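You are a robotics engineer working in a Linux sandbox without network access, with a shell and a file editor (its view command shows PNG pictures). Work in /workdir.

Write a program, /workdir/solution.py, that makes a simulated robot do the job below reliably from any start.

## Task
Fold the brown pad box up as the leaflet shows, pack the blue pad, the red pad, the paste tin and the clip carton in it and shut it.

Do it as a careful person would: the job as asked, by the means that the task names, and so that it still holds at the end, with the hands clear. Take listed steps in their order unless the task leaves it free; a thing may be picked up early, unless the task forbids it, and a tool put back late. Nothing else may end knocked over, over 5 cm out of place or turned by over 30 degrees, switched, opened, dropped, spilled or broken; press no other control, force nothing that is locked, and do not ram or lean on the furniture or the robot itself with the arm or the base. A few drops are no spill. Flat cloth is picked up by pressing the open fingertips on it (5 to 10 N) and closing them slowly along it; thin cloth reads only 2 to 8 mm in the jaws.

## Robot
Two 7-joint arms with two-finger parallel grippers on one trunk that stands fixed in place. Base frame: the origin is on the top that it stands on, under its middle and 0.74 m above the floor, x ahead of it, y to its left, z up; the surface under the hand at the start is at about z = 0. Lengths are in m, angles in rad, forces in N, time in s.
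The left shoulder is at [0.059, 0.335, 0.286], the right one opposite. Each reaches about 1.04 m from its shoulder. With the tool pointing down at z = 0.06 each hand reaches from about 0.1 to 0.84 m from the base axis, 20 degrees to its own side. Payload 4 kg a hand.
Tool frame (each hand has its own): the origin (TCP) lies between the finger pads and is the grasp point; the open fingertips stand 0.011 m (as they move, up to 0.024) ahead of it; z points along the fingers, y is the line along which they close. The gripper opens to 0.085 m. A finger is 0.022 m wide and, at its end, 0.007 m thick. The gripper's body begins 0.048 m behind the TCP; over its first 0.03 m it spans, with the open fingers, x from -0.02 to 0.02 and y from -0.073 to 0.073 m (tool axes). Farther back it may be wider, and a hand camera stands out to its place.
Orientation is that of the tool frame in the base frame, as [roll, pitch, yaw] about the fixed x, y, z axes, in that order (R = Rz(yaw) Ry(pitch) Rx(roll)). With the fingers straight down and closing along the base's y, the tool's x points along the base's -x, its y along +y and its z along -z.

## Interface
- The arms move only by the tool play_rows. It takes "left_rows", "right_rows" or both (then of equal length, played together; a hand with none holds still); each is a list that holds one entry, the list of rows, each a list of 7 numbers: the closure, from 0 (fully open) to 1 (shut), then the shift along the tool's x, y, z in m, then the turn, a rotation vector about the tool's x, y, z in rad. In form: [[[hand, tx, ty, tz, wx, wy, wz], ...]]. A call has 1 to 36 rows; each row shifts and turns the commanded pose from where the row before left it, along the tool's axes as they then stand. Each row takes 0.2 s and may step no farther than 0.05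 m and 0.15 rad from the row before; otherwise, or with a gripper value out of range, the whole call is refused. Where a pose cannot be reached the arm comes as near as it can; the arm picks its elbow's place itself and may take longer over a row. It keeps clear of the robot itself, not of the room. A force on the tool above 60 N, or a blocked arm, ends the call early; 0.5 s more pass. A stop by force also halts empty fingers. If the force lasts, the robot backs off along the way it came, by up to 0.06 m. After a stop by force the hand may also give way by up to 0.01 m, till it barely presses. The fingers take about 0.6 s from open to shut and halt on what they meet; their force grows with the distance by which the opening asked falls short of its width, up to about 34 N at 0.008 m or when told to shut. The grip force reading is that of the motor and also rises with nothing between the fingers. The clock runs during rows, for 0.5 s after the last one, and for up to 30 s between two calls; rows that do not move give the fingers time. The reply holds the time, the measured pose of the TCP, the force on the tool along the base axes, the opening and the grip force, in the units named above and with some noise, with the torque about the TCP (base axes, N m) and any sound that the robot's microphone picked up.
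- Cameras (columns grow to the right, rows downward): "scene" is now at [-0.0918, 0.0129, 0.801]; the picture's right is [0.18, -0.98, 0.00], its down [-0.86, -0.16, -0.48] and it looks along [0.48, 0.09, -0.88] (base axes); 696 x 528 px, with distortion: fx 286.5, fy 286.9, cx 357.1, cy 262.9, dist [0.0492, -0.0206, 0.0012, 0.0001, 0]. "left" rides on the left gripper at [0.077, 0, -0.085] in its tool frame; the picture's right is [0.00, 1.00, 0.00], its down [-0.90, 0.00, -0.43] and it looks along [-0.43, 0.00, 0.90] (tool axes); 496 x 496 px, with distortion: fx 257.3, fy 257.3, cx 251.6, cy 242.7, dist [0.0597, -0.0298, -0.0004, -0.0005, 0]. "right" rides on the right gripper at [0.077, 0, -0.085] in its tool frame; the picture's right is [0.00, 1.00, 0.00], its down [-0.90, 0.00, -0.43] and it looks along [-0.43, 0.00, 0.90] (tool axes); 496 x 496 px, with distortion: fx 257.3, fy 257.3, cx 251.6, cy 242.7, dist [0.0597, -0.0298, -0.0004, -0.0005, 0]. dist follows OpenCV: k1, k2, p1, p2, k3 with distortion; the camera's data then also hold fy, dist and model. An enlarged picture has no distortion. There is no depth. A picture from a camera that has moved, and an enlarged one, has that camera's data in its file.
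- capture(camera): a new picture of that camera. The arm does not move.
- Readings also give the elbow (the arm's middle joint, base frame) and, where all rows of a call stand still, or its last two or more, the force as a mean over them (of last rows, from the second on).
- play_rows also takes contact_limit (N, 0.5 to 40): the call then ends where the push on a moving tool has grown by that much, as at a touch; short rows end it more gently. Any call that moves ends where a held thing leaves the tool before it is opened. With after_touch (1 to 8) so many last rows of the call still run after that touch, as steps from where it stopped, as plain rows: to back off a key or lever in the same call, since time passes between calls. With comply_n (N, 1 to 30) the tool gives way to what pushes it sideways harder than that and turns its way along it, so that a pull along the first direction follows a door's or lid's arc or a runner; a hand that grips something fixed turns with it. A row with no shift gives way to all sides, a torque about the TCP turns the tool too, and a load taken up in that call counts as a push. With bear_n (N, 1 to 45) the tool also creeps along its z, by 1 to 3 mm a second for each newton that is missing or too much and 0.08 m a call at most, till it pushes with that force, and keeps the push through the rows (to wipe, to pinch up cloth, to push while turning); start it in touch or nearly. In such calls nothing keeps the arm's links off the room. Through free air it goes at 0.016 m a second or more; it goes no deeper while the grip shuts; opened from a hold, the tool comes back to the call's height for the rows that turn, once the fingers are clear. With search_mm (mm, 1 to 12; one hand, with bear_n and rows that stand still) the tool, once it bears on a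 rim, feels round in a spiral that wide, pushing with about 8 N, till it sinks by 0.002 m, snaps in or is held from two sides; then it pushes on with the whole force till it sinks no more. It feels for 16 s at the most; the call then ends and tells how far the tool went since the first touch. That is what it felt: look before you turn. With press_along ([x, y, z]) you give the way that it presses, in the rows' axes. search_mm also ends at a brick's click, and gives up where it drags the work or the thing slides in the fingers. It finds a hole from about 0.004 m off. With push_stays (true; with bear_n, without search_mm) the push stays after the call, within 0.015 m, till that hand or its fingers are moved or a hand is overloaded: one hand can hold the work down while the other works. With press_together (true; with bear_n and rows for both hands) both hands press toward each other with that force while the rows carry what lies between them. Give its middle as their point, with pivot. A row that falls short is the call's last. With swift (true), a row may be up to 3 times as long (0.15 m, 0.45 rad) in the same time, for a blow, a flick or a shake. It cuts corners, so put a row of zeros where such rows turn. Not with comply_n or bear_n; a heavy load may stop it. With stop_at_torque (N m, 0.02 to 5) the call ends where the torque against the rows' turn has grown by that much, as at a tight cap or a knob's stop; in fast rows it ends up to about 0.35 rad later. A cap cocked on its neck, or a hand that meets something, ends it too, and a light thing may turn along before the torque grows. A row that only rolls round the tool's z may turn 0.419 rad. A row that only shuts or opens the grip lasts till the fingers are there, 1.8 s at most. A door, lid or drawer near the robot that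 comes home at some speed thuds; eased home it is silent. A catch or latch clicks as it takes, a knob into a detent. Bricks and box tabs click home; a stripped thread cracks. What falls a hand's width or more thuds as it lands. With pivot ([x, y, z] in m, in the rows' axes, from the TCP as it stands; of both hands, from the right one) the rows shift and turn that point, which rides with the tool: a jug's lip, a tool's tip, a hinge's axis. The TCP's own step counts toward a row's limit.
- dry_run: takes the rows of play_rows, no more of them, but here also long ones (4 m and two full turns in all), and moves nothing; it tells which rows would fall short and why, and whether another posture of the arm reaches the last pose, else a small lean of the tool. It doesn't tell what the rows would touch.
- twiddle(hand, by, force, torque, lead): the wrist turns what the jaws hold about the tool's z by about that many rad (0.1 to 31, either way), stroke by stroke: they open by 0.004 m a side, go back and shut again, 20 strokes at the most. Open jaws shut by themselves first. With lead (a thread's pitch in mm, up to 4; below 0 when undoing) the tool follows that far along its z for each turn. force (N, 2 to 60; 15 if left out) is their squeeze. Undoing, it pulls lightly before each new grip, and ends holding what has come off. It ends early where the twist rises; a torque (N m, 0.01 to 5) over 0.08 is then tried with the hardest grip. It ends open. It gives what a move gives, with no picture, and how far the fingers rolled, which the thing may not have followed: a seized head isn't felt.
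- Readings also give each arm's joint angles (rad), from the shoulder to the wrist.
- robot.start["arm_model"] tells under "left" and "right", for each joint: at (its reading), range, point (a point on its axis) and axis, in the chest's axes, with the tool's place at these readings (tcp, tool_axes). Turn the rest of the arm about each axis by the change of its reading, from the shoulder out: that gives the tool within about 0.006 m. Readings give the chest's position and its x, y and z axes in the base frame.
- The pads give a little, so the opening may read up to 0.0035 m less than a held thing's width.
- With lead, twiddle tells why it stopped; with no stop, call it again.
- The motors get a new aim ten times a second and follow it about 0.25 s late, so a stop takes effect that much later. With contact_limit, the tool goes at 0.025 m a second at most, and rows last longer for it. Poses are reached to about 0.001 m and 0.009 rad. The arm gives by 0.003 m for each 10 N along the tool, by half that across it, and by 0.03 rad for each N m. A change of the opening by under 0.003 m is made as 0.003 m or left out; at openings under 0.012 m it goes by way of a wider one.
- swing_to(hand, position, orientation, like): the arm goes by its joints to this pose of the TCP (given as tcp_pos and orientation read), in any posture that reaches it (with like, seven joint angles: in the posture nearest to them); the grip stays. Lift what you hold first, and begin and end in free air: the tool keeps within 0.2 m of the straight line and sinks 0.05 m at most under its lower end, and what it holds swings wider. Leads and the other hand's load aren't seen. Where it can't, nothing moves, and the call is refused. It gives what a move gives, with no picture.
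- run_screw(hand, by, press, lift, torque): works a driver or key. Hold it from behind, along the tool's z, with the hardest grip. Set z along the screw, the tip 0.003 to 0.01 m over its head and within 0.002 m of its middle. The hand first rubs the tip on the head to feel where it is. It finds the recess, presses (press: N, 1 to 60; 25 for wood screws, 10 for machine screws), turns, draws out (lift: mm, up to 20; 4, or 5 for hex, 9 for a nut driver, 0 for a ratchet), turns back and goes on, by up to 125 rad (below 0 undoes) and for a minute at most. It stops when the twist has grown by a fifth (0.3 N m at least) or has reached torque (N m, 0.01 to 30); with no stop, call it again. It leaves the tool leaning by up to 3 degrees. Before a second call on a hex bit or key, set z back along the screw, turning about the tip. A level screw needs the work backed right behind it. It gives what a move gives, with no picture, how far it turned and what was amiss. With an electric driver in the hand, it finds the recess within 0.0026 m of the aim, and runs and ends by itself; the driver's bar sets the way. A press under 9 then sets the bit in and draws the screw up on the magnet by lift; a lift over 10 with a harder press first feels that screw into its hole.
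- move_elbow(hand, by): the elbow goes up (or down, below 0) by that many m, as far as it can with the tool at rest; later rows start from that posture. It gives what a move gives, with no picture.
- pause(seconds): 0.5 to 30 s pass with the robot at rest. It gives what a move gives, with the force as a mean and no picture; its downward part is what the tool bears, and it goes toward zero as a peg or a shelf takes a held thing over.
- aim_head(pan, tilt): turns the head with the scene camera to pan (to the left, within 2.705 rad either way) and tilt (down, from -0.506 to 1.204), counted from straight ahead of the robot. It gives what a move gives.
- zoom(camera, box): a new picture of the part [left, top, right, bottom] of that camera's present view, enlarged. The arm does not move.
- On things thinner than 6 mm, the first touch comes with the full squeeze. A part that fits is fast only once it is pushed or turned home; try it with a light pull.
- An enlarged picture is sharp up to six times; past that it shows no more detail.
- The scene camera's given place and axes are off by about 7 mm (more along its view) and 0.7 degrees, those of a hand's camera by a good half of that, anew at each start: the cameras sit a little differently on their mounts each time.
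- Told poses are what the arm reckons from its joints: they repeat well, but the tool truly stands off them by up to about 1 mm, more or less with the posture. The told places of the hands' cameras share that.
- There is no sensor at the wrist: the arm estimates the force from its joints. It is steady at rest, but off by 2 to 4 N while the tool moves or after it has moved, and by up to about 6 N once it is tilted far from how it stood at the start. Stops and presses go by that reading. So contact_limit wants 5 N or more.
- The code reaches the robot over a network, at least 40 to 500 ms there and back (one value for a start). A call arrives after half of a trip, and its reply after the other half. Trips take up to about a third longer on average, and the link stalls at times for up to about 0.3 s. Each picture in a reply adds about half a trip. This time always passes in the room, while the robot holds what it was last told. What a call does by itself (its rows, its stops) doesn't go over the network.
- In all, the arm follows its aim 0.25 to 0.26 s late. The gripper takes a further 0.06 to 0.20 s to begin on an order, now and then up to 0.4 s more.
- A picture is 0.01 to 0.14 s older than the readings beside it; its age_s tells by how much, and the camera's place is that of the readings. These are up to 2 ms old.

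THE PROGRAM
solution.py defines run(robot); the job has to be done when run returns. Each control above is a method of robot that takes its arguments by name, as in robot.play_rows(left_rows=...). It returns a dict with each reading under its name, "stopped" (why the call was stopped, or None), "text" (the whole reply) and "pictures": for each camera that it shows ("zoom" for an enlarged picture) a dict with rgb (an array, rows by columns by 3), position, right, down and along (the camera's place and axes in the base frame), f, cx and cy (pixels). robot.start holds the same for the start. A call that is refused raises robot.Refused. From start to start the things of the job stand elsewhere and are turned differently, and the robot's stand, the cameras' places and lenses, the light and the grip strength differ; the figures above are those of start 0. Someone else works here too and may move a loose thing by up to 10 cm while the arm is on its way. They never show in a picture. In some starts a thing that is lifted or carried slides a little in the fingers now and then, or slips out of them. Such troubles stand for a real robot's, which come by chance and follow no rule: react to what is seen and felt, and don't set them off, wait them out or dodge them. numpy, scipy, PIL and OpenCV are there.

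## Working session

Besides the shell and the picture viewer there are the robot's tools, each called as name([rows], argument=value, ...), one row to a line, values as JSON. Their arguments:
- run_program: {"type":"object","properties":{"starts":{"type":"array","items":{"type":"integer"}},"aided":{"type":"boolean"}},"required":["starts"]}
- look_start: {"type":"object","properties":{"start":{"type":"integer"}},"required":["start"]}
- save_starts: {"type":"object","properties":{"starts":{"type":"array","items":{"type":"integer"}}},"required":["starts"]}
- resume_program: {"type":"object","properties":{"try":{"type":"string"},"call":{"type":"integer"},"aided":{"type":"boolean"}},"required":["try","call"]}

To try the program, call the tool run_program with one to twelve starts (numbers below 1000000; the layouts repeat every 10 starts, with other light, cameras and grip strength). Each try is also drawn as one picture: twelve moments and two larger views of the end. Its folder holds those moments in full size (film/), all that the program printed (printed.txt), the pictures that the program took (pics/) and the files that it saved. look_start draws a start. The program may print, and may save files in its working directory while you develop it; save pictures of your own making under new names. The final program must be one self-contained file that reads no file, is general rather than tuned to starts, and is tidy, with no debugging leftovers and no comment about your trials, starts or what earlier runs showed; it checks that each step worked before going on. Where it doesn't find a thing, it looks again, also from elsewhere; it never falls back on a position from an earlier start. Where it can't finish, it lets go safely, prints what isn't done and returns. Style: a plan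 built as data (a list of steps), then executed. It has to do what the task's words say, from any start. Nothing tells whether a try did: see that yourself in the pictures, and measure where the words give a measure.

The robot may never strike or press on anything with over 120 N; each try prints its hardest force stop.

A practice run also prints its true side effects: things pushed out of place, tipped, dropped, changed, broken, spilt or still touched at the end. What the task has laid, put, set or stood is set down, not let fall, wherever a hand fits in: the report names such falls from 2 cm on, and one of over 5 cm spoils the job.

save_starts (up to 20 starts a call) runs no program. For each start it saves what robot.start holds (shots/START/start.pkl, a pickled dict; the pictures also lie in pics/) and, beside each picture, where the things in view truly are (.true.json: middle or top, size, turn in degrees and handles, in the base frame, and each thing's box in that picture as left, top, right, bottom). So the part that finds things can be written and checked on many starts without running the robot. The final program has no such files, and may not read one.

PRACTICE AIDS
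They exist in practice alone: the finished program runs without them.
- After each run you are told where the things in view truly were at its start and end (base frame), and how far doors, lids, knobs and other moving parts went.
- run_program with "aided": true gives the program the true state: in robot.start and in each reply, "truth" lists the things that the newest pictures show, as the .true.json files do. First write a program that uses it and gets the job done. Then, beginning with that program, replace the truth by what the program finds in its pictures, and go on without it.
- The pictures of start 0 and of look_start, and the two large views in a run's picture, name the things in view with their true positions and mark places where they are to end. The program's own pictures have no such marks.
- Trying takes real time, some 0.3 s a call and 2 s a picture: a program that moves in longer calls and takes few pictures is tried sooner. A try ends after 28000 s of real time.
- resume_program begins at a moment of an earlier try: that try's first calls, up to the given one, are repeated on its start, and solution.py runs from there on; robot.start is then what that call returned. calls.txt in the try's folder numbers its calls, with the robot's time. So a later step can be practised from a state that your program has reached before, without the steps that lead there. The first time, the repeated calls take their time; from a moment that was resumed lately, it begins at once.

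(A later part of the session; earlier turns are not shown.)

```bash
cd /workdir; cat src/b_arm.py
```

```text
# ---------------------------------------------------------------- the robot's shape

FINGER_HALF_WIDTH, FINGER_THICKNESS, SHUT_REACH = 0.011, 0.0065, 0.024
FULL_OPENING = 0.085
Pose = namedtuple("Pose", "at axes opening")

# Capsules (end, end, radius) round the camera mast with its foot, bracket and head.
MAST = [((0, 0, 0.1), (-0.16, 0, 0.72), 0.03), ((0, 0, 0), (0, 0, 0.045), 0.048),
        ((-0.09, 0, 0.085), (0.058, 0, 0.085), 0.022), ((-0.16, 0, 0.8), (-0.16, 0, 0.84), 0.095)]
MAST = [(np.array(a, float), np.array(b, float), r) for a, b, r in MAST]


def closure(opening):
    return float(np.interp(opening, [0, 0.0211, 0.0419, 0.0643, 0.085], [1, 0.75, 0.5, 0.25, 0]))


def reach(opening):
    """How far the fingertips stand ahead of the TCP."""
    return np.sqrt(0.0572 ** 2 - (opening / 2 - 0.0063) ** 2) - 0.033


def hand_spheres(opening):
    """Centres (tool frame) and radii; the first FINGERTIPS of them may touch the work."""
    w, tip = opening / 2, reach(opening)
    rows = [(0, s * (w + y), tip - z, r) for y, z, r in ((0.002, 0.01, 0.01), (0.005, 0.028, 0.012)) for s in (1, -1)]
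    rows += [(0, s * (w * 0.95 + 0.017), tip - 0.052, 0.017) for s in (1, -1)]
    rows += [(0, s * (w * 0.25 + 0.04), -0.062, 0.022) for s in (1, -1)]
    rows += [(0, 0, -0.07, 0.025), (0, 0, -0.11, 0.04), (0.077, 0, -0.095, 0.025)]
    rows += [(0.055, s * 0.022, -0.165, 0.028) for s in (1, -1)]
    rows += [(0, 0, z, 0.045) for z in (-0.16, -0.21, -0.26, -0.31)]
    rows = np.array(rows)
    return rows[:, :3], rows[:, 3]


FINGERTIPS = 4
LINK_RADII = np.array([0.052] * 7 + [0.047] * 4)


def about(axis, angles):
    """Rotations about one axis by many angles."""
    k = np.cross(np.eye(3), axis)
    angles = angles[..., None, None]
    return np.eye(3) + np.sin(angles) * k + (1 - np.cos(angles)) * (k @ k)


class Arm:
    """Kinematics of one arm, for many postures at once."""

    def __init__(self, model, chest):
        self.readings = np.array(model["at"])
        self.axes = unit(model["axis"])
        self.points = np.array(model["point"]) + chest
        self.tcp = np.array(model["tcp"]) + chest
        self.tool = Rotation.from_matrix(np.array(model["tool_axes"]).T).as_matrix()
        self.low, self.high = np.array(model["range"]).T
        tcp, self.upright_tool, points, axes = self.forward(np.zeros(7))
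        self.signs = np.sign(axes[:, 1] + axes[:, 2])
        self.shoulder = np.array([points[0, 0], points[0, 1], points[1, 2]])
        self.upper, self.fore, self.hand = np.diff([points[1, 2], points[3, 2], points[5, 2], tcp[2]])
        self.column = (self.shoulder * [1, 1, 0], self.shoulder, 0.07)

    def forward(self, joints):
        rotation, shift = np.eye(3), np.zeros(joints.shape[:-1] + (3,))
        points, axes = [], []
        for j in range(7):
            points.append(rotation @ self.points[j] + shift)
            axes.append(rotation @ self.axes[j] + 0 * shift)
            rotation = rotation @ about(self.axes[j], joints[..., j] - self.readings[j])
            shift = points[-1] - rotation @ self.points[j]
        return rotation @ self.tcp + shift, rotation @ self.tool, np.stack(points, -2), np.stack(axes, -2)

    def elbow(self, wrist, swivel):
        """The elbow's place, swung out of the upright plane, and the room left in its bend."""
        span = norm(wrist - self.shoulder, axis=-1, keepdims=True)
        along = (wrist - self.shoulder) / span
        across = unit(np.cross(along, UP))
        cosine = (span ** 2 - self.upper ** 2 - self.fore ** 2) / (2 * self.upper * self.fore)
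        bend = np.arccos(np.clip(cosine[..., 0], -1, 1))
        ahead = (span ** 2 + self.upper ** 2 - self.fore ** 2) / (2 * span)
        aside = np.sqrt(np.maximum(self.upper ** 2 - ahead ** 2, 1e-6))
        out = np.cross(across, along) * np.cos(swivel) + across * np.sin(swivel)
        return self.shoulder + along * ahead + out * aside, np.minimum(bend - 0.4, self.high[3] - bend)

    def inverse(self, elbow, wrist, axes):
        """Joint angles for both ways of bending the wrist, stacked on a new first axis."""
        upper, fore = unit(elbow - self.shoulder), unit(wrist - elbow)
        hinge = unit(np.cross(upper, fore))
        q1 = np.arctan2(upper[..., 1], upper[..., 0])
        q2 = np.arccos(np.clip(upper[..., 2], -1, 1))
        side = np.stack([-np.sin(q1), np.cos(q1), 0 * q1], -1)
        q3 = np.arctan2((np.cross(side, hinge) * upper).sum(-1), (side * hinge).sum(-1))
        q4 = np.arccos(np.clip((upper * fore).sum(-1), -1, 1))
        rest = np.stack([np.cross(hinge, fore), hinge, fore], -2) @ axes @ self.upright_tool.T
        q5 = np.arctan2(rest[..., 1, 2], rest[..., 0, 2])
        q6 = np.arccos(np.clip(rest[..., 2, 2], -1, 1))
        q7 = np.arctan2(rest[..., 2, 1], -rest[..., 2, 0])
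        both = [np.stack([q1, q2, q3, q4, q5 + flip, q6 * np.cos(flip), q7 + flip], -1) for flip in (0, np.pi)]
        return wrap(np.array(both) * self.signs)

    def links(self, elbow, wrist):
        """Sphere centres along the upper arm and the forearm."""
        upper = [self.shoulder + (elbow - self.shoulder) * f for f in np.linspace(0.2, 1, 7)]
        fore = [elbow + (wrist - elbow) * f for f in (0.2, 0.4, 0.6, 0.8)]
        return np.stack(upper + fore, -2)

    def spheres(self, joints, opening):
        tcp, axes, points, _ = self.forward(joints)
        offsets, radii = hand_spheres(opening)
        hand = tcp[..., None, :] + offsets @ np.swapaxes(axes, -1, -2)
        links = self.links(points[..., 3, :], points[..., 5, :])
        return np.concatenate([hand, links], -2), np.concatenate([radii, LINK_RADII])


# ---------------------------------------------------------------- the bench

CELL = 0.0125
CELLS = np.arange(-64, 64) * CELL
GROUND = np.stack(np.meshgrid(CELLS, CELLS, [0.0], indexing="ij"), -1)[:, :, 0]


class Bench:
    """Where the bench is clear, and how far a point in space is from whatever stands on or round it."""

    def __init__(self, wood, board):
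        clear = wood & ~board
        self.margins = (ndimage.distance_transform_edt(clear) - ndimage.distance_transform_edt(~clear)) * CELL
        beside_board = ndimage.distance_transform_edt(~board) * CELL < 0.12
        heights = np.minimum(3 * CELL * ndimage.distance_transform_edt(~(wood | beside_board)), 0.25)
        heights[board] = 0.03
        # Behind the robot the arms stay over the bench, for a wall may stand where it ends.
        sides = ConvexHull(GROUND[wood][:, :2]).equations
        rear = sides[sides[:, 0] < -0.3]
        heights[(GROUND[..., :2] @ rear[:, :2].T + rear[:, 2]).max(-1, initial=0) > 0] = 1.0
        self.field = ndimage.distance_transform_edt(heights[..., None] <= np.arange(30) * CELL) * CELL - CELL / 2

    @staticmethod
    def cells(points):
        index = np.rint((points - [CELLS[0], CELLS[0], 0]) / CELL).astype(int)
        return tuple(np.moveaxis(np.clip(index, 0, [len(CELLS) - 1, len(CELLS) - 1, 29]), -1, 0))

    def margin(self, points):
        """How far each point lies inside the clear part."""
        return self.margins[self.cells(points)[:2]]

    def room(self, centres, radii):
        return (self.field[self.cells(centres)] - radii).min(-1)


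# ---------------------------------------------------------------- choosing how to do a stroke

SWIVELS = rad(np.array([0, -20, 20, -40, 40, -60, 60, -80, 80]))
HOVER = 0.1
ENOUGH = 0.025
Option = namedtuple("Option", "penalty keys axes place")
Menu = namedtuple("Menu", "options at axes centres clear first", defaults=[0])
Way = namedtuple("Way", "hand option cost joints start centres")
HAND_RADII = hand_spheres(0)[1]
BODY_RADII = np.concatenate([HAND_RADII, LINK_RADII])


def hovering(pose, height=HOVER):
    """The pose raised so that the fingertips are at least that high."""
    tip = pose.at[2] + pose.axes[2, 2] * reach(pose.opening) - abs(pose.axes[2, 1]) * pose.opening / 2
    return pose._replace(at=pose.at + UP * max(height - tip, 0.0))


def tightness(clearance):
    return np.where(clearance < 0, np.inf, 3 * np.maximum(1 - clearance / ENOUGH, 0) ** 2)


def to_capsules(centres, radii, capsules):
    return np.min([(to_segment(centres, a, b) - radii).min(-1) - r for a, b, r in capsules], 0)


def make_menu(options, obstacles=()):
    """The options in which the hand clears the bench and, at each key pose, (points, how many spheres may touch)."""
    at = np.array([[key.at for key in option.keys] for option in options])
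    axes = np.array([[key.axes for key in option.keys] for option in options])
    shapes = np.array([hand_spheres(key.opening)[0] for key in options[0].keys])
    centres = at[:, :, None] + shapes @ np.swapaxes(axes, -1, -2)
    clear = (centres[..., 2] - HAND_RADII)[..., FINGERTIPS:].min((1, 2))
    for k, (points, first) in enumerate(obstacles):
        clear = np.minimum(clear, 2 * gap(centres[:, k, first:], HAND_RADII[first:], points, 0.002))
    kept = np.flatnonzero(clear > 0)
    return Menu([options[i] for i in kept], at[kept], axes[kept], centres[kept], clear[kept])


def placed(menu, box):
    """A menu that was made in the box's own frame, for the place where the box lies."""
    rotation, shift = box.frame()
    return menu._replace(at=menu.at @ rotation.T + shift, axes=rotation @ menu.axes,
                         centres=menu.centres @ rotation.T + shift)


def ways(arms, hand, menu, bench, now=None, most=None):
    """The options that this hand can carry out, each in its two best postures, the cheapest first."""
    arm = arms[hand]
    fixed = MAST + [arms[OTHER[hand]].column]
    wrist = menu.at - menu.axes[..., 2] * arm.hand
    clear = np.minimum(menu.clear, to_capsules(menu.centres, HAND_RADII, fixed + [arm.column]).min(1))
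    clear = np.minimum(clear, bench.room(menu.centres[..., menu.first:, :], HAND_RADII[menu.first:]).min(1))
    alive = np.flatnonzero((clear > 0) & (arm.elbow(wrist, 0.0)[1].min(1) > 0.04))
    if not len(alive):
        return []
    wrist, axes = wrist[alive, None], menu.axes[alive, None]
    elbow, _ = arm.elbow(wrist, SWIVELS[:, None, None])
    links = arm.links(elbow, wrist)
    room = np.min([to_capsules(links, LINK_RADII, fixed), bench.room(links, LINK_RADII), links[..., 2].min(-1) - 0.12], (0, -1))
    joints = arm.inverse(elbow, wrist, axes)
    joints[..., 1:, :] = joints[..., :1, :] + np.cumsum(wrap(np.diff(joints, axis=-2)), -2)
    margin = np.minimum(joints - arm.low, arm.high - joints).min((-1, -2))
    cost = (np.array([menu.options[i].penalty for i in alive])[:, None] + 0.3 * np.abs(SWIVELS)
            + tightness(np.minimum(clear[alive, None], room))
            + np.where(margin < 0.04, np.inf, 1.5 * np.maximum(1 - margin / 0.3, 0) ** 2)
            + np.abs(np.diff(joints, axis=-2)).max((-1, -2), initial=0.8) - 0.8)
    if now is not None:
        cost = cost + 0.12 * np.abs(joints[..., 0, :] - now).max(-1)
    bend, cost = cost.argmin(0), cost.min(0)
    cost[cost > np.sort(cost, 1)[:, 1:2]] = np.inf
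    order = np.argsort(cost, None)[:np.isfinite(cost).sum()]
    if most and len(order) > most:
        order = np.append(order[:(most + 1) // 2], order[np.linspace((most + 1) // 2, len(order) - 1, most // 2, dtype=int)])
    return [Way(hand, menu.options[alive[n]], cost[n, s], joints[bend[n, s], n, s, 0],
                Pose(menu.at[alive[n], 0], menu.axes[alive[n], 0], menu.options[alive[n]].keys[0].opening),
                np.concatenate([menu.centres[alive[n]], links[n, s]], -2))
            for n, s in zip(*np.unravel_index(order, cost.shape))]


def pairs(workers, helpers, stroke, count=1):
    """The cheapest (cost, worker, helper) in which the two arms keep clear of each other."""
    found = []
    if not helpers:
        return found
    bodies = np.array([helper.centres for helper in helpers])
    costs = np.array([helper.cost for helper in helpers])
    spots = np.array([helper.option.place for helper in helpers])
    for worker in workers:
        total = costs + stroke.twist(worker.option.place, spots)
        limit = found[-1][0] - worker.cost if len(found) == count else np.inf
        for mine, theirs in stroke.meetings:
            near = np.flatnonzero(total < limit)
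            swept = worker.centres[mine].reshape(-1, 3)
            room = gap(bodies[near, theirs], BODY_RADII, swept, np.resize(BODY_RADII, len(swept)))
            total[near] += tightness(room - 0.01)
        if total.min() < limit:
            found.append((worker.cost + total.min(), worker, helpers[total.argmin()]))
            found = sorted(found, key=lambda pair: pair[0])[:count]
    return found
```

```bash
cd /workdir; cat src/c_rig.py src/c_sight.py
```

```text
# ---------------------------------------------------------------- moving the arms

class Rig:
    """The robot, with the poses that its hands were last told to take."""

    def __init__(self, robot):
        self.robot = robot
        self.reading = robot.start
        chest = np.array(robot.start["chest position"])
        self.arms = {hand: Arm(robot.start["arm_model"][hand], chest) for hand in HANDS}
        self.aim = {hand: self.measured(hand) for hand in HANDS}
        self.random = np.random.default_rng(0)
        self.bench = None

    def call(self, control, **arguments):
        reply = getattr(self.robot, control)(**arguments)
        if "left_tcp_pos" in reply:
            self.reading = reply
        return reply

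    def measured(self, hand):
        axes = Rotation.from_euler("xyz", self.reading[hand + "_orientation"]).as_matrix()
        opening = float(np.clip(self.reading[hand + "_gripper_width"], 0, FULL_OPENING))
        return Pose(np.array(self.reading[hand + "_tcp_pos"], float), axes, opening * (opening > 0.002))

    def force(self, hand):
        return np.array(self.reading[hand + "_contact_force"], float)

    def joints(self, hand):
        return np.array(self.reading[hand + "_joint angles"], float)

    def body(self, hand):
        return self.arms[hand].spheres(self.joints(hand), self.aim[hand].opening)

    def lag(self, hand):
        """How far the hand stands from where it was sent."""
        return self.measured(hand).at - self.aim[hand].at

    @staticmethod
    def between(start, poses, step):
        """The poses with others put in, so that each is one row from the one before."""
        path = []
        for pose in poses:
            spin = Rotation.from_matrix(start.axes.T @ pose.axes).as_rotvec()
            count = max(1, int(np.ceil(max(norm(pose.at - start.at) / step, norm(spin) / 0.14))))
            for f in np.arange(1, count + 1) / count:
                path.append(Pose(start.at + (pose.at - start.at) * f,
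                                 start.axes @ Rotation.from_rotvec(spin * f).as_matrix(),
                                 start.opening + (pose.opening - start.opening) * f))
            start = pose
        return path

    @staticmethod
    def rows(start, path):
        return [[[closure(b.opening), *map(float, (b.at - a.at) @ a.axes),
                  *map(float, Rotation.from_matrix(a.axes.T @ b.axes).as_rotvec())]
                 for a, b in zip([start] + path, path)]]

    def play(self, poses, step=0.04, **options):
        """Take each hand through its poses; tells whether that ran to its end."""
        paths = {hand: self.between(self.aim[hand], list(poses[hand]), step) for hand in poses}
        length = max(map(len, paths.values()))
        for first in range(0, length, 36):
            parts = {hand: (path + path[-1:] * length)[first:min(first + 36, length)] for hand, path in paths.items()}
            rows = {hand + "_rows": self.rows(self.aim[hand], part) for hand, part in parts.items()}
            stopped = self.call("play_rows", **rows, **options)["stopped"]
            for hand, part in parts.items():
                self.aim[hand] = self.measured(hand)._replace(opening=part[-1].opening) if stopped else part[-1]
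            if stopped:
                return False
        return True

    def move(self, hand, *poses, **options):
        return self.play({hand: poses}, **options)

    def shift(self, hand, by, **options):
        return self.move(hand, self.aim[hand]._replace(at=self.aim[hand].at + by), **options)

    def grip(self, hand, opening):
        if abs(opening - self.aim[hand].opening) > 0.001:
            self.move(hand, self.aim[hand]._replace(opening=opening))

    def reaches(self, hand, poses):
        """Whether the arm can follow these poses from the posture that it has."""
        reply = self.robot.dry_run(**{hand + "_rows": self.rows(self.aim[hand], list(poses))})
        return "fall short" not in reply["text"]

    def rise(self, hand):
        pose = hovering(self.aim[hand])
        if pose.at[2] > self.aim[hand].at[2] + 0.005:
            self.move(hand, pose)

    def clearance(self, hand, joints, obstacles):
        """The room round an arm that travels through these postures."""
        arm, other = self.arms[hand], self.arms[OTHER[hand]]
        centres, radii = arm.spheres(joints, self.aim[hand].opening)
        n = len(radii) - len(LINK_RADII)
        upper = np.stack([centres[..., n, :], centres[..., n + 2, :], centres[..., n + 4, :]], -2)
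        folded = norm(centres[..., :n, None, :] - upper[..., None, :, :], axis=-1).min(-1) - radii[:n] - LINK_RADII[0]
        return np.min([to_capsules(centres, radii, MAST + [other.column]),
                       to_capsules(centres[..., :n, :], radii[:n], [arm.column]), folded.min(-1),
                       gap(centres, radii, *self.body(OTHER[hand])), (centres[..., 2] - radii).min(-1) - 0.05,
                       gap(centres[..., :n, :], radii[:n], obstacles[obstacles[:, 2] > 0.045], 0.005),
                       self.bench.room(centres, radii)], 0)

    def route(self, hand, goal, obstacles):
        """Postures to pass through on a clear way to the goal, or None."""
        arm, start = self.arms[hand], self.joints(hand)
        at_start, at_goal = self.clearance(hand, np.array([start, goal]), obstacles)
        if at_goal < -0.012:
            return None
        for stops, count, scatter in ((0, 1, 0), (1, 60, 0.25), (1, 150, 0.5), (2, 200, 0.4), (2, 400, 0.7)):
            mix = np.sort(self.random.uniform(0, 1, (count, stops, 7)), 1)
            vias = start + (goal - start) * mix + self.random.normal(0, scatter, mix.shape) * [1, .6, 1, .6, 1, 1, 1]
            vias = np.clip(vias - [0, scatter / 2, 0, 0, 0, 0, 0], arm.low + 0.1, arm.high - 0.1)
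            corners = np.concatenate([np.tile(start, (count, 1, 1)), vias, np.tile(goal, (count, 1, 1))], 1)
            legs = np.diff(corners, axis=1)
            good = np.arange(count)
            for samples in (4, 24):
                joints = corners[good, :-1, None] + legs[good, :, None] * np.linspace(0, 1, samples + 2)[1:-1, None]
                wanted = np.minimum(at_start + 0.04 * np.abs(joints - start).max(-1),
                                    at_goal + 0.04 * np.abs(joints - goal).max(-1))
                room = self.clearance(hand, joints, obstacles) - np.minimum(wanted, 0.025) + 0.006
                good = good[room.min((1, 2)) > 0]
                if not len(good):
                    break
            else:
                return corners[good[norm(legs[good], axis=-1).sum(1).argmin()], 1:]
        return None

    def swing(self, hand, goal, pose=None, halvings=3):
        """Go straight by the joints, in hops short enough for swing_to to take the same way."""
        arm, start = self.arms[hand], self.joints(hand)
        tcp, axes, _, _ = arm.forward(np.linspace(start, goal, 12))
        direct = to_segment(tcp, tcp[0], tcp[-1] + 1e-6).max() < 0.14 and tcp[:, 2].min() > tcp[[0, -1], 2].min() - 0.03
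        if direct or not halvings:
            end = pose or Pose(tcp[-1], axes[-1], 0)
            try:
                reply = self.call("swing_to", hand=hand, position=end.at.tolist(), like=goal.tolist(),
                                  orientation=Rotation.from_matrix(end.axes).as_euler("xyz").tolist())
            except self.robot.Refused:
                print('    room', self.clearance(hand, np.array([start, goal]), np.zeros((0, 3))), start, goal)  #D
                if not halvings:
                    return False
            else:
                end = self.measured(hand) if reply["stopped"] else end
                self.aim[hand] = end._replace(opening=self.aim[hand].opening)
                return not reply["stopped"]
        return self.swing(hand, (start + goal) / 2, None, halvings - 1) and self.swing(hand, goal, pose, halvings - 1)

    def travel(self, hand, pose, joints, obstacles):
        """Bring a hand through free air to a pose, in the posture given."""
        self.rise(hand)
        if np.abs(joints - self.joints(hand)).max() < 0.03:
            return self.move(hand, pose._replace(opening=self.aim[hand].opening))
        route = self.route(hand, joints, obstacles)
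        return (route is not None and all(self.swing(hand, via) for via in route[:-1])
                and self.swing(hand, route[-1], pose))

    def park(self, hand, obstacles):
        """Take a hand up and out to its own side."""
        shoulder = self.arms[hand].shoulder
        at = shoulder + [0.36, 0.16 * np.sign(shoulder[1]), 0.0]
        menu = make_menu([Option(0, [Pose(at, tool_axes(-UP, level(a)), 0.0)], None, None) for a in np.arange(8) * np.pi / 4])
        return any(self.travel(hand, way.start, way.joints, obstacles)
                   for way in ways(self.arms, hand, menu, self.bench, self.joints(hand))[:3])

    def take_places(self, wanted, obstacles):
        """Bring each hand over the start of its way, in an order that keeps them apart."""
        waiting = list(wanted)
        for attempt in range(3):
            for way in waiting + waiting[:1]:
                if any(way is other for other in waiting) and self.travel(way.hand, way.start, way.joints, obstacles):
                    waiting = [other for other in waiting if other is not way]
            if not waiting:
                return True
            blocker = OTHER[waiting[attempt % len(waiting)].hand]
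            self.park(blocker, obstacles)
            waiting += [way for way in wanted if way.hand == blocker and all(way is not other for other in waiting)]
        return False

    def bear(self, hand, push, idle=None):
        """Lower a hand that stands on or just over the work till it presses with about that force."""
        depth = 0.004 + push / 5000 if idle is None else 0.002
        idle = self.force(hand)[2] if idle is None else idle
        for _ in range(5):
            self.shift(hand, -UP * depth, step=0.004)
            missing = push - (self.force(hand)[2] - idle)
            if missing < 0.12 * push:
                return True
            depth = min(missing / 2600, 0.006)
        return False


# ---------------------------------------------------------------- pictures

def sample(image, uv):
    """The image's values at many points; zero outside it."""
    uv = np.asarray(uv, np.float32)
    rows = uv.reshape(-1, uv.shape[-2], 2)
    return cv2.remap(image, rows, None, cv2.INTER_LINEAR).reshape(uv.shape[:-1] + image.shape[2:])


def blur(image, sigma):
    return cv2.GaussianBlur(image.astype(np.float32), (0, 0), sigma)


class View:
    """One picture with its camera. The mount is the camera's error, as a turn and a shift in its own axes."""

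    def __init__(self, picture, camera, mount):
        self.camera, self.mount = camera, mount
        self.told_axes = Rotation.from_matrix(np.column_stack([picture[k] for k in ("right", "down", "along")])).as_matrix()
        self.told_at = np.array(picture["position"], float)
        self.focal = np.array([picture["f"], picture.get("fy", picture["f"])])
        self.centre = np.array([picture["cx"], picture["cy"]])
        self.lens = picture["dist"] if picture.get("dist") is not None else np.zeros(5)
        self.light = np.log(blur(picture["rgb"], 0.9) + 6)
        soft = np.log(blur(picture["rgb"], 1.3) + 6)
        self.tint = soft[..., :2] - soft[..., 1:]  # red over green, green over blue
        red, yellow = self.tint[..., 0], self.tint[..., 1]
        self.brown = (red + yellow > 0.2) & (red > 0.04) & (red < 0.45) & (yellow > 0.08)
        grey = self.light.mean(-1)
        slope = np.dstack([cv2.Sobel(grey, cv2.CV_32F, *d, scale=0.125) for d in ((1, 0), (0, 1))])
        usable = cv2.erode(self.brown.astype(np.uint8), np.ones((5, 5), np.uint8), borderValue=0)
        self.slope = np.dstack([slope, usable.astype(np.float32)])

    def pose(self, mount=None):
        mount = self.mount if mount is None else mount
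        return self.told_at + self.told_axes @ mount[3:], self.told_axes @ Rotation.from_rotvec(mount[:3]).as_matrix()

    def project(self, points, mount=None):
        at, axes = self.pose(mount)
        local = (points - at) @ axes
        x, y = np.moveaxis(local[..., :2] / np.maximum(local[..., 2:], 1e-3), -1, 0)
        k1, k2, p1, p2, k3 = self.lens
        r = np.minimum(x * x + y * y, 2.6)
        swell = 1 + r * (k1 + r * (k2 + r * k3))
        bent = [x * swell + 2 * p1 * x * y + p2 * (r + 2 * x * x), y * swell + p1 * (r + 2 * y * y) + 2 * p2 * x * y]
        return np.clip(np.stack(bent, -1) * self.focal + self.centre, -5000, 5000)

    def shows(self, points):
        uv = self.project(points)
        return ((uv > 1) & (uv < np.array(self.light.shape[1::-1]) - 2)).all(-1)

    def edge(self, uv, normals):
        """How clearly an edge runs square to each normal, from 0 to 1, and whether the spot can be judged."""
        found = sample(self.slope, uv)
        across = (found[..., :2] * normals).sum(-1) ** 2
        power = np.maximum(across - 3 * ((found[..., :2] ** 2).sum(-1) - across), 0)
        usable = found[..., 2] > 0.99
        return usable * power / (power + 0.02 ** 2), usable


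# ---------------------------------------------------------------- finding the box by its edges

def panel_edges(name):
    """Points along a panel's rim, on both faces: (point, direction, outward normal, the fold that must show it)."""
    panel = PANELS[name]
    corners = np.array(panel.outline, float)
    lines = [(a, b, corners.mean(0)) for a, b in zip(corners, np.roll(corners, -1, 0))]
    if name == "base":
        lines += [(np.array([v, s * 0.048]), np.array([v, s * 0.083]), np.array([2 * v - 0.058, s * 0.065]))
                  for v in (0.0555, 0.06) for s in (1, -1)]
    rows = []
    for a, b, inside in lines:
        along = unit(b - a)
        out = np.array([along[1], -along[0]])
        out *= np.sign((a - inside) @ out)
        creases = [other for other, p in PANELS.items() if name in (other, p.parent) and p.parent
                   and abs(along @ p.out) < 0.01 and abs((a - p.hinge) @ p.out) < 0.001]
        count = max(1, int(norm(b - a) / 0.009))
        for f, z in itertools.product((np.arange(count) + 0.5) / count, (0, CARD)):
            point = a + (b - a) * f
            if name == "inner" and point[0] > 0.154 and 0.047 < abs(point[1]) < 0.0835:
                point = point + [0.003, 0]
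            rows.append((*point, z, *along, 0, *out, 0, list(PANELS).index(creases[0]) if creases else -1))
    return np.array(rows)


EDGES = {name: panel_edges(name) for name in PANELS}


def visible_edges(box, eye, names=PANELS):
    """Points on the edges of these panels that the box does not hide from the eye, and their directions."""
    frames = {name: box.frame(name) for name in PANELS}
    shown = np.array([abs(box.folds[name]) > 20 for name in PANELS] + [True])
    points, directions = [], []
    for name in names:
        rows, (rotation, shift) = EDGES[name], frames[name]
        sight = (eye - shift) @ rotation - rows[:, :3]
        facing = (sight[:, 2] * (rows[:, 2] - CARD / 2) > 0) | ((sight * rows[:, 6:9]).sum(1) > 0)
        rows = rows[facing & shown[rows[:, 9].astype(int)]]
        points.append(rows[:, :3] @ rotation.T + shift)
        directions.append(rows[:, 3:6] @ rotation.T)
    points, directions = np.vstack(points), np.vstack(directions)
    seen = np.ones(len(points), bool)
    for name, (rotation, shift) in frames.items():
        local, far = (points - shift) @ rotation, (eye - shift) @ rotation
        height, top = local[:, 2] - CARD / 2, far[2] - CARD / 2
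        crossing = local[:, :2] + (far[:2] - local[:, :2]) * (height / (height - top))[:, None]
        sides = ConvexHull(PANELS[name].outline).equations if name not in SIDES else SIDES[name]
        seen &= ~((height * np.sign(top) < -0.0021) & ((crossing @ sides[:, :2].T + sides[:, 2]).max(1) < 0))
    return points[seen], directions[seen]


SIDES = {name: ConvexHull(panel.outline).equations for name, panel in PANELS.items()}


def traced(view, points, directions):
    """Pixels of edge points and the normals there."""
    uv = view.project(points)
    along = unit(view.project(points + 0.001 * directions) - uv)
    return uv, along[:, ::-1] * [1, -1]


def agreement(box, views, names=PANELS):
    """How much of these panels' edges the pictures show: the sum of their clarity, and how many were judged."""
    total = np.zeros(2)
    for view in views:
        points, directions = visible_edges(box, view.pose()[0], names)
        if len(points):
            uv, normals = traced(view, points, directions)
            scale = view.focal[0] / norm(points - view.pose()[0], axis=1)
            clarity, usable = view.edge(uv[:, None] + (normals * scale[:, None])[:, None] * [[-0.0007], [0], [0.0007]], normals[:, None])
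            total += clarity.max(1).sum(), usable[:, 1].sum()
    return total


OFFSETS = np.arange(-28, 29) * 0.0005


def align(box, views, names=PANELS, spreads=(0.004, 0.002, 0.001), cameras=()):
    """The box moved till the edges of these panels lie on those in the pictures; the cameras' mounts may be fitted too."""
    slack = np.array([0.02, 0.02, 0.1] + ([0.01] * 3 + [0.005] * 3) * len(cameras))
    mounts = {view.camera: view.mount for view in views}
    for spread in spreads:
        profiles, slopes = [], []
        for view in views:
            points, directions = visible_edges(box, view.pose()[0], names)
            uv, normals = traced(view, points, directions)
            scale = view.focal[0] / norm(points - view.pose()[0], axis=1)
            clarity, usable = view.edge(uv[:, None] + (normals * scale[:, None])[:, None] * OFFSETS[:, None], normals[:, None])
            moves = [AHEAD, LEFT, np.cross(UP, points - box.at(0, 0))]
            moved = [view.project(points + 1e-4 * move) for move in moves]
            moved += [view.project(points, view.mount + 1e-4 * step) if camera == view.camera else uv
                      for camera in cameras for step in np.eye(6)]
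            kept = usable[:, np.abs(OFFSETS) <= 2 * spread].all(1)
            profiles.append(clarity[kept])
            slopes.append((((np.array(moved) - uv) * normals).sum(-1) / scale / 1e-4).T[kept])
        profiles, slopes = np.vstack(profiles), np.vstack(slopes)
        before = np.concatenate([np.zeros(3)] + [mounts[camera] for camera in cameras])
        change = np.zeros(len(slack))
        for _ in range(25):
            weights = profiles * np.exp(-0.5 * ((OFFSETS - (slopes @ change)[:, None]) / spread) ** 2) * 0.0002 / spread ** 3
            change = np.linalg.solve(slopes.T @ (slopes * weights.sum(1)[:, None]) + np.diag(slack ** -2.0),
                                     slopes.T @ (weights @ OFFSETS) - before / slack ** 2)
        box = box.moved(box.place + change[:3])
        for camera, step in zip(cameras, change[3:].reshape(-1, 6)):
            mounts[camera] += step
    return box


def search(box, views, middle, radius, headings):
    """The box at the likeliest places within a radius of the middle, the best first."""
    step, half = 0.004, 70
    count = int(radius / step) + half
    ticks = np.arange(-count, count + 1) * step
    ground = np.stack(np.meshgrid(middle[0] + ticks, middle[1] + ticks, [CARD], indexing="ij"), -1)[:, :, 0]
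    field, cover = 0, 0
    for view in views:
        uv = view.project(ground)
        fine = view.focal[0] * step / view.pose()[0][2]
        grey = sample(blur(view.light.mean(-1), 0.4 * fine), uv)
        usable = cv2.erode(np.uint8(sample(view.slope[..., 2].copy(), uv) > 0.99), np.ones((3, 3), np.uint8))
        slope = cv2.Sobel(grey, cv2.CV_32F, 0, 1, scale=0.125) + 1j * cv2.Sobel(grey, cv2.CV_32F, 1, 0, scale=0.125)
        field, cover = field + usable * slope ** 2 / (np.abs(slope) ** 2 + 0.025 ** 2), cover + usable
    field = field / np.maximum(cover, 1)
    spectrum = fft.fft2(ndimage.gaussian_filter(field, 0.7), [fft.next_fast_len(len(ticks))] * 2)
    eye, found = views[0].pose()[0], []
    for heading in headings:
        trial = box.moved([*middle[:2], heading])
        points, directions = visible_edges(trial, eye)
        ends = [(eye + (p - eye) * ((eye[2] - CARD) / (eye[2] - p[:, 2]))[:, None])[:, :2] for p in (points, points + 0.001 * directions)]
        along = unit(ends[1] - ends[0]) @ [1, 1j]
        pattern = np.zeros(spectrum.shape, complex)
        np.add.at(pattern, tuple(np.rint((ends[0] - middle[:2]) / step).astype(int).T), -along ** 2)
        scores = fft.ifft2(spectrum * fft.fft2(pattern).conj()).real[half:len(ticks) - half, half:len(ticks) - half]
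        i, j = np.unravel_index(scores.argmax(), scores.shape)
        found.append((scores[i, j], trial.moved([*ground[i + half, j + half, :2], heading])))
    return [trial for _, trial in sorted(found, key=lambda pair: -pair[0])]
```

```bash
cd /workdir; cat src/d_strokes.py
```

```text
# ---------------------------------------------------------------- strokes of the fingers
# Poses are worked out in the box's own frame; Grasp takes a hand through them at the place where the box lies.

ORIGIN = Box((0, 0, 0))
STIFFNESS = np.array([1500.0, 2600.0])  # of the arm at the fingertip, level and upright, N/m
SIDEWAYS = (0, 15, -15, 28, -28, 40, -40)


def grid(vs, us):
    return list(itertools.product(vs, us))


BASE_SPOTS = grid((-0.04, 0, 0.035), (-0.07, -0.035, 0, 0.035, 0.07))
REAR_SPOTS = grid((-0.045, -0.02), (-0.085, -0.06, -0.03, 0, 0.03, 0.06, 0.085))
MIDDLE_SPOTS = grid((-0.02, 0.005, 0.025), (-0.085, -0.055, -0.025, 0.025, 0.055, 0.085))
LID_SPOTS = grid((-0.145, -0.18), (-0.09, -0.06, -0.02, 0.02, 0.06, 0.09))
TUCK_SPOTS = grid((-0.16, -0.175), (-0.08, -0.04, 0, 0.04, 0.08))
FRONT_PARTS = ("front", "rim", "inner")
LID_PARTS = ("back", "lid", "tuck", "left wing", "right wing")


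def half_span(axes, way):
    """How far the tip of the shut fingers extends from its middle along a direction."""
    return FINGER_HALF_WIDTH * abs(axes[:, 0] @ way) + FINGER_THICKNESS * abs(axes[:, 1] @ way)


def stylus(point, axes, *normals):
    """Shut fingers whose tip rests against the planes through a point that have these normals."""
    middle = point + sum(normal * half_span(axes, normal) for normal in normals)
    return Pose(middle - axes[:, 2] * SHUT_REACH, axes, 0.0)


def edge_on(point, axes, toward, normal):
    """Shut fingers that touch a face at a point, with that edge of their tip that lies toward a direction."""
    across = unit(toward - axes[:, 2] * (toward @ axes[:, 2]))
    middle = -across * half_span(axes, across)
    middle = middle + normal * (half_span(axes, normal) - middle @ normal)
    return Pose(point + middle - axes[:, 2] * SHUT_REACH, axes, 0.0)


def free_leans(leans, count=8, cameras=4):
    """(penalty, orientation) for fingers that may lean and face any way."""
    for lean in leans:
        for toward in np.arange(count if lean else 1) * 2 * np.pi / count:
            for camera in np.arange(cameras) * 2 * np.pi / cameras:
                yield (lean / 40) ** 2, leaning(level(toward), lean, level(toward + camera))


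def square_leans(out, sideways, outward, cameras=(0, 1, 2, 3)):
    """(penalty, orientation) for fingers that keep one face square to a level direction."""
    for side, radial, camera in itertools.product(sideways, outward, cameras):
        axes = turn(out, rad(side)) @ leaning(out, radial, turn(UP, camera * np.pi / 2) @ out)
        yield (side / 40) ** 2 + (radial / 20) ** 2, axes


class Stroke:
    """Something that one hand does to the box while the other holds it."""

    moving = ()                      # the panels that it moves
    stages = ()                      # the folds at each key pose
    result = {}                      # the folds that it leaves
    spots = BASE_SPOTS               # where the other hand may hold the box down
    meetings = ((slice(None), -1),)  # key poses of the two hands that occur together
    hover = HOVER

    def choices(self):
        """(penalty, orientation, place) for each way of doing it."""
        raise NotImplementedError

    def keys(self, axes, place):
        """The poses that stand for the whole stroke."""
        raise NotImplementedError

    def twist(self, place, spots):
        """A penalty for each spot, by how readily the box would turn when held there."""
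        return norm(spots, axis=1) * 3

    def helper(self, box):
        return Hold(self.spots, self.swept(box))

    def swept(self, box):
        return np.vstack([box.folded(stage).standing() for stage in ({}, *self.stages)])

    def obstacles(self, box):
        return [(box.standing(), 0)] + [(box.folded(stage).standing(self.moving), FINGERTIPS) for stage in self.stages]

    def menu(self, box):
        options = []
        for penalty, axes, place in self.choices():
            keys = self.keys(axes, place)
            options.append(Option(penalty, [hovering(keys[0], self.hover)] + keys, axes, place))
        return make_menu(options, self.obstacles(box))


class Hold(Stroke):
    """Shut fingers that press the box on the bench."""

    def __init__(self, spots, around):
        self.spots, self.around = spots, around

    def choices(self):
        return [(penalty, axes, spot) for penalty, axes in free_leans((0, 15, 28, 40)) for spot in self.spots]

    def keys(self, axes, place):
        return [stylus(np.array([*place, CARD]), axes, UP)]

    def obstacles(self, box):
        return [(box.standing(), 0), (self.around, 0)]


class Crease(Stroke):
    """Take a flat flap up by its edge and fold it past upright, so that it keeps a set."""

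    outside = 0.009

    def __init__(self, flap, places, over, rest, spots=BASE_SPOTS, carried=(), press=0, edge=13):
        self.flap, self.places, self.over, self.spots, self.press, self.edge = flap, places, over, spots, press, edge
        self.moving = (flap, *carried)
        self.hinge, self.out = (np.array([*pair, 0.0]) for pair in PANELS[flap][1:3])
        self.length = max((ORIGIN.spread(name, PANELS[name].outline) - self.hinge) @ self.out
                          for name in self.moving[:1 + (flap == "rim")][-1:]).max()
        self.stages = [{}, {flap: 60}, {flap: over}]
        self.result = {flap: rest}

    def choices(self):
        return [(penalty + 0.3 * (camera % 2), axes, place) for camera in range(4) for place in self.places
                for penalty, axes in square_leans(self.out, SIDEWAYS, (0, -10), [camera])]

    def twist(self, place, spots):
        return (((spots - self.hinge[:2]) @ np.cross(UP, self.out)[:2] - place) / 0.055) ** 2

    def tip(self, axes, place, s, z):
        """The tip s out from the hinge and z over the bench."""
        return stylus(self.hinge + np.cross(UP, self.out) * place + self.out * s + UP * z, axes, self.out, UP)

    @staticmethod
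    def under(radius, degrees):
        """(s, z) of a point on the flap's outer face."""
        c, s = np.cos(rad(degrees)), np.sin(rad(degrees))
        return radius * c + CARD / 2 * s, CARD / 2 + radius * s - CARD / 2 * c

    def lifting(self, push, degrees):
        """Where to send the tip so that it pushes along the flap and carries its edge by friction."""
        c, s = np.cos(rad(degrees)), np.sin(rad(degrees))
        along = push * np.interp(degrees, (35, 60), (1, 0.6))
        across = 0.35 * self.edge * np.interp(degrees, (0, 12, 35, 60), (0.2, 1, 1, 0.7))
        return self.under(self.length, degrees) + (along * np.array([-c, -s]) + across * np.array([-s, c])) / STIFFNESS

    def tipping(self):
        angles = np.linspace(80, self.over, 9)
        return [self.under(self.length * np.interp(a, (110, 140), (0.6, 0.9)), a) for a in angles]

    def keys(self, axes, place):
        spots = [(self.length + self.outside, 0), self.under(0.7 * self.length, 60), self.tipping()[-1]]
        return [self.tip(axes, place, *spot) for spot in spots]


class Ear(Stroke):
    """Sweep an ear round its hinge, well past square."""

    back = -58

    def __init__(self, ear, over):
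        self.ear, self.over = ear, over
        self.side = {PANELS[ear].parent: 88}
        self.moving = (ear,)
        self.stages = [{}, {ear: 10}, {ear: 80}, {ear: over}]
        self.result = {ear: 0.6 * (over - 22)}

    def choices(self):
        return [(penalty, axes, None) for penalty, axes in free_leans((0, 12, 24, 34))]

    def against(self, axes, degrees, off=0.0):
        panel = PANELS[self.ear]
        box = ORIGIN.folded({**self.side, self.ear: degrees})
        spot = box.at(panel.hinge[0] + 0.034 * panel.out[0], np.sign(panel.hinge[1]) * 0.1575, 0, self.ear)
        normal, down, depth = box.way(0, 0, -1, self.ear), axes[:, 2], 0.022
        across = normal - down * (normal @ down)
        beside = (half_span(axes, normal) + depth * max(-normal @ down, 0) + off) / (across @ across)
        return stylus(spot + across * beside + down * depth, axes)

    def keys(self, axes, place):
        return [self.against(axes, self.back, 0.004)] + [self.against(axes, a) for a in (10, 80, self.over)]


class Raise(Stroke):
    """Pinch a standing flap and draw the wall that carries it up by it."""

    over = 100

    def __init__(self):
        self.stages = [self.folds(a) for a in (0, self.over / 2, self.over)]

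    def keys(self, axes, place):
        return [self.pinching(axes, place, *key) for key in ((0, 0.045), (self.over / 2,), (self.over,))]

    def pinching(self, axes, place, angle, opening=0.0):
        start, now = (ORIGIN.folded(self.folds(a)) for a in (0, angle))
        axes = now.frame(self.carrier)[0] @ start.frame(self.carrier)[0].T @ axes
        return Pose(now.at(*self.spot(place), self.carrier) - axes[:, 2] * SHUT_REACH, axes, opening)


class RaiseFront(Raise):
    moving, spots, carrier = FRONT_PARTS, MIDDLE_SPOTS, "inner"
    result = {"front": 45, "rim": 50}

    def choices(self):
        return [(penalty, axes, place) for place in (0, 0.03, -0.03, 0.06, -0.06)
                for penalty, axes in square_leans(AHEAD, SIDEWAYS[:5], (0,), (1, 3))]

    def twist(self, place, spots):
        return ((spots[:, 1] - place) / 0.12) ** 2 + (0.064 - spots[:, 0]) * 8

    def folds(self, angle):
        return {"front": angle, "rim": 90 - 0.85 * angle}

    def spot(self, place):
        return 0.137, place, CARD / 2


class RaiseBack(Raise):
    moving, carrier = LID_PARTS, "lid"
    result = {"back": 33, "lid": 4}

    def choices(self):
        return [((lean + 38) ** 2 / 400, turn(AHEAD, rad(8 * side)) @ axes, side) for side in (1, -1)
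                for lean in (-45, -35, -25) for _, axes in square_leans(LEFT, (lean,), (0,), (1, 3))]

    def twist(self, place, spots):
        return ((spots[:, 1] - 0.05 * place) / 0.12) ** 2 + (spots[:, 0] + 0.064) * 8

    def folds(self, angle):
        return {"back": angle, "lid": -0.16 * angle}

    def spot(self, place):
        return -0.175, place * 0.1123, 0.019


class Roll(Stroke):
    """Shut fingers roll the inner wall over the ears and down, so that its crease breaks."""

    moving, spots = FRONT_PARTS, REAR_SPOTS
    stages = [{}, {"front": 90, "rim": 55}, {"front": 90, "rim": 90}, {"front": 90, "rim": 95, "inner": 55}]
    result = {"front": 49, "rim": 64, "inner": 30}
    # (v, z) of the tip's rear edge
    path = [(0.12, 0.02), (0.085, 0.025), (0.068, 0.03), (0.066, 0.045), (0.056, 0.056), (0.04, 0.058), (0.03, 0.054),
            (0.026, 0.046), (0.026, 0.036), (0.029, 0.026), (0.034, 0.018), (0.038, 0.014)]

    def choices(self):
        return [(penalty + abs(place), axes, place) for place in (0, 0.03, -0.03)
                for penalty, axes in square_leans(AHEAD, SIDEWAYS[:5], (0, 10), (1, 3))]

    @staticmethod
    def tip(axes, place, v, z):
        return stylus(np.array([v, place, z]), axes, AHEAD, UP)

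    def keys(self, axes, place):
        return [self.tip(axes, place, *self.path[k]) for k in (0, 3, 7, 11)]


class Pinch(Stroke):
    """One finger holds the front wall up while the other brings the inner wall down and its tabs home."""

    moving, spots = FRONT_PARTS, REAR_SPOTS
    result = dict.fromkeys(FRONT_PARTS + ("left side", "right side", "left front ear", "right front ear"), 90)
    stages = [{}, {"front": 90}, {"front": 90, "rim": 100}, result]
    # (v, z) of the outer fingertip, outward lean, opening
    path = [(0.118, 0.022, 36, 0.085), (0.085, 0.03, 36, 0.085), (0.064, 0.037, 36, 0.085), (0.064, 0.037, 36, 0.043),
            (0.064, 0.034, 22, 0.038), (0.064, 0.028, 7, 0.033), (0.064, 0.018, 0, 0.029), (0.0645, 0.006, 0, 0.029)]

    def choices(self):
        return [(penalty + abs(place), axes, place) for place in (0, 0.03, -0.03)
                for penalty, axes in square_leans(AHEAD, SIDEWAYS[:5], (0,), (1, 3))]

    @staticmethod
    def astride(axes, place, v, z, lean, opening):
        axes = turn(LEFT, rad(lean)) @ axes
        front = axes[:, 1] * np.sign(axes[0, 1])
        tip = np.array([v, place, z + FINGER_HALF_WIDTH * abs(axes[2, 0])])
        return Pose(tip - front * opening / 2 - axes[:, 2] * reach(opening), axes, opening)

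    def keys(self, axes, place):
        return [self.astride(axes, place, *self.path[k]) for k in (0, 2, 5, 7)]


class Close(Stroke):
    """Shut fingers push the lid up and over from behind, back the rear wall, and at last press the lid home."""

    moving, hover = LID_PARTS, 0.17
    ajar, start = 62, 29
    stages = [{}, {"back": 90}, {"back": 90, "lid": ajar}, {"back": 90, "lid": 80}, {"back": 90, "lid": 90}]
    result = {"back": 88, "lid": 92, "tuck": 87}
    meetings = ((3, 1), (3, 2), (4, 2), (4, 3), (5, 3))

    def choices(self):
        return [(penalty + 4 * abs(place), axes, place) for place in (0, 0.025, -0.025)
                for penalty, axes in square_leans(-AHEAD, SIDEWAYS[:5], (0, 10), (0, 2))]

    def helper(self, box):
        return Tuck()

    def twist(self, place, spots):
        return 20 * np.abs(spots - place)

    @staticmethod
    def behind(axes, place, angle, off=0.0):
        """The tip behind the lid, which stands at that angle from flat."""
        box = ORIGIN.folded({"back": min(angle, 90), "lid": max(angle - 90, 0)})
        if angle < 90:
            return stylus(box.at(-0.2255, place, 0, "lid") - UP * 0.014 - AHEAD * off, axes, -AHEAD, UP)
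        spot = box.at(np.interp(angle, (90, 110, 150), (-0.21, -0.205, -0.165)), place, -off, "lid")
        return edge_on(spot, axes, AHEAD, box.way(0, 0, -1, "lid"))

    @staticmethod
    def backing(axes, place, z, off=0.0):
        return stylus(np.array([-0.0655 - off, place, z]), axes, -AHEAD, UP)

    @staticmethod
    def pressing(axes, place, z):
        return stylus(np.array([-0.01, place, z]), axes, UP)

    def keys(self, axes, place):
        return ([self.behind(axes, place, *a) for a in ((self.start, 0.015), (90,), (90 + self.ajar,))]
                + [self.backing(axes, place, 0.028), self.pressing(axes, place, 0.056)])


class Tuck(Stroke):
    """Shut fingers keep the tray from sliding, then fold the tuck in behind the front wall."""

    moving = LID_PARTS + FRONT_PARTS
    stages = [{}, {"back": 90, "lid": Close.ajar}, {"back": 90, "lid": 80}]

    def choices(self):
        return [(penalty / 4 + 4 * abs(place), axes, place) for place in (0, 0.025, -0.025)
                for penalty, axes in square_leans(AHEAD, SIDEWAYS[:3], (30,), (1, 3))]

    @staticmethod
    def stopping(axes, place, off=0.0):
        return edge_on(np.array([0.0655 + off, place, 0.025]), axes, -AHEAD, AHEAD)

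    @staticmethod
    def on_tuck(axes, place, lid, tuck, off=0.0):
        box = ORIGIN.folded({"back": 90, "lid": lid, "tuck": tuck})
        return edge_on(box.at(-0.2425, place, -off, "tuck"), axes, -AHEAD, box.way(0, 0, -1, "tuck"))

    def keys(self, axes, place):
        return [self.stopping(axes, place), self.on_tuck(axes, place, Close.ajar, 45), self.on_tuck(axes, place, 78, 100)]
```

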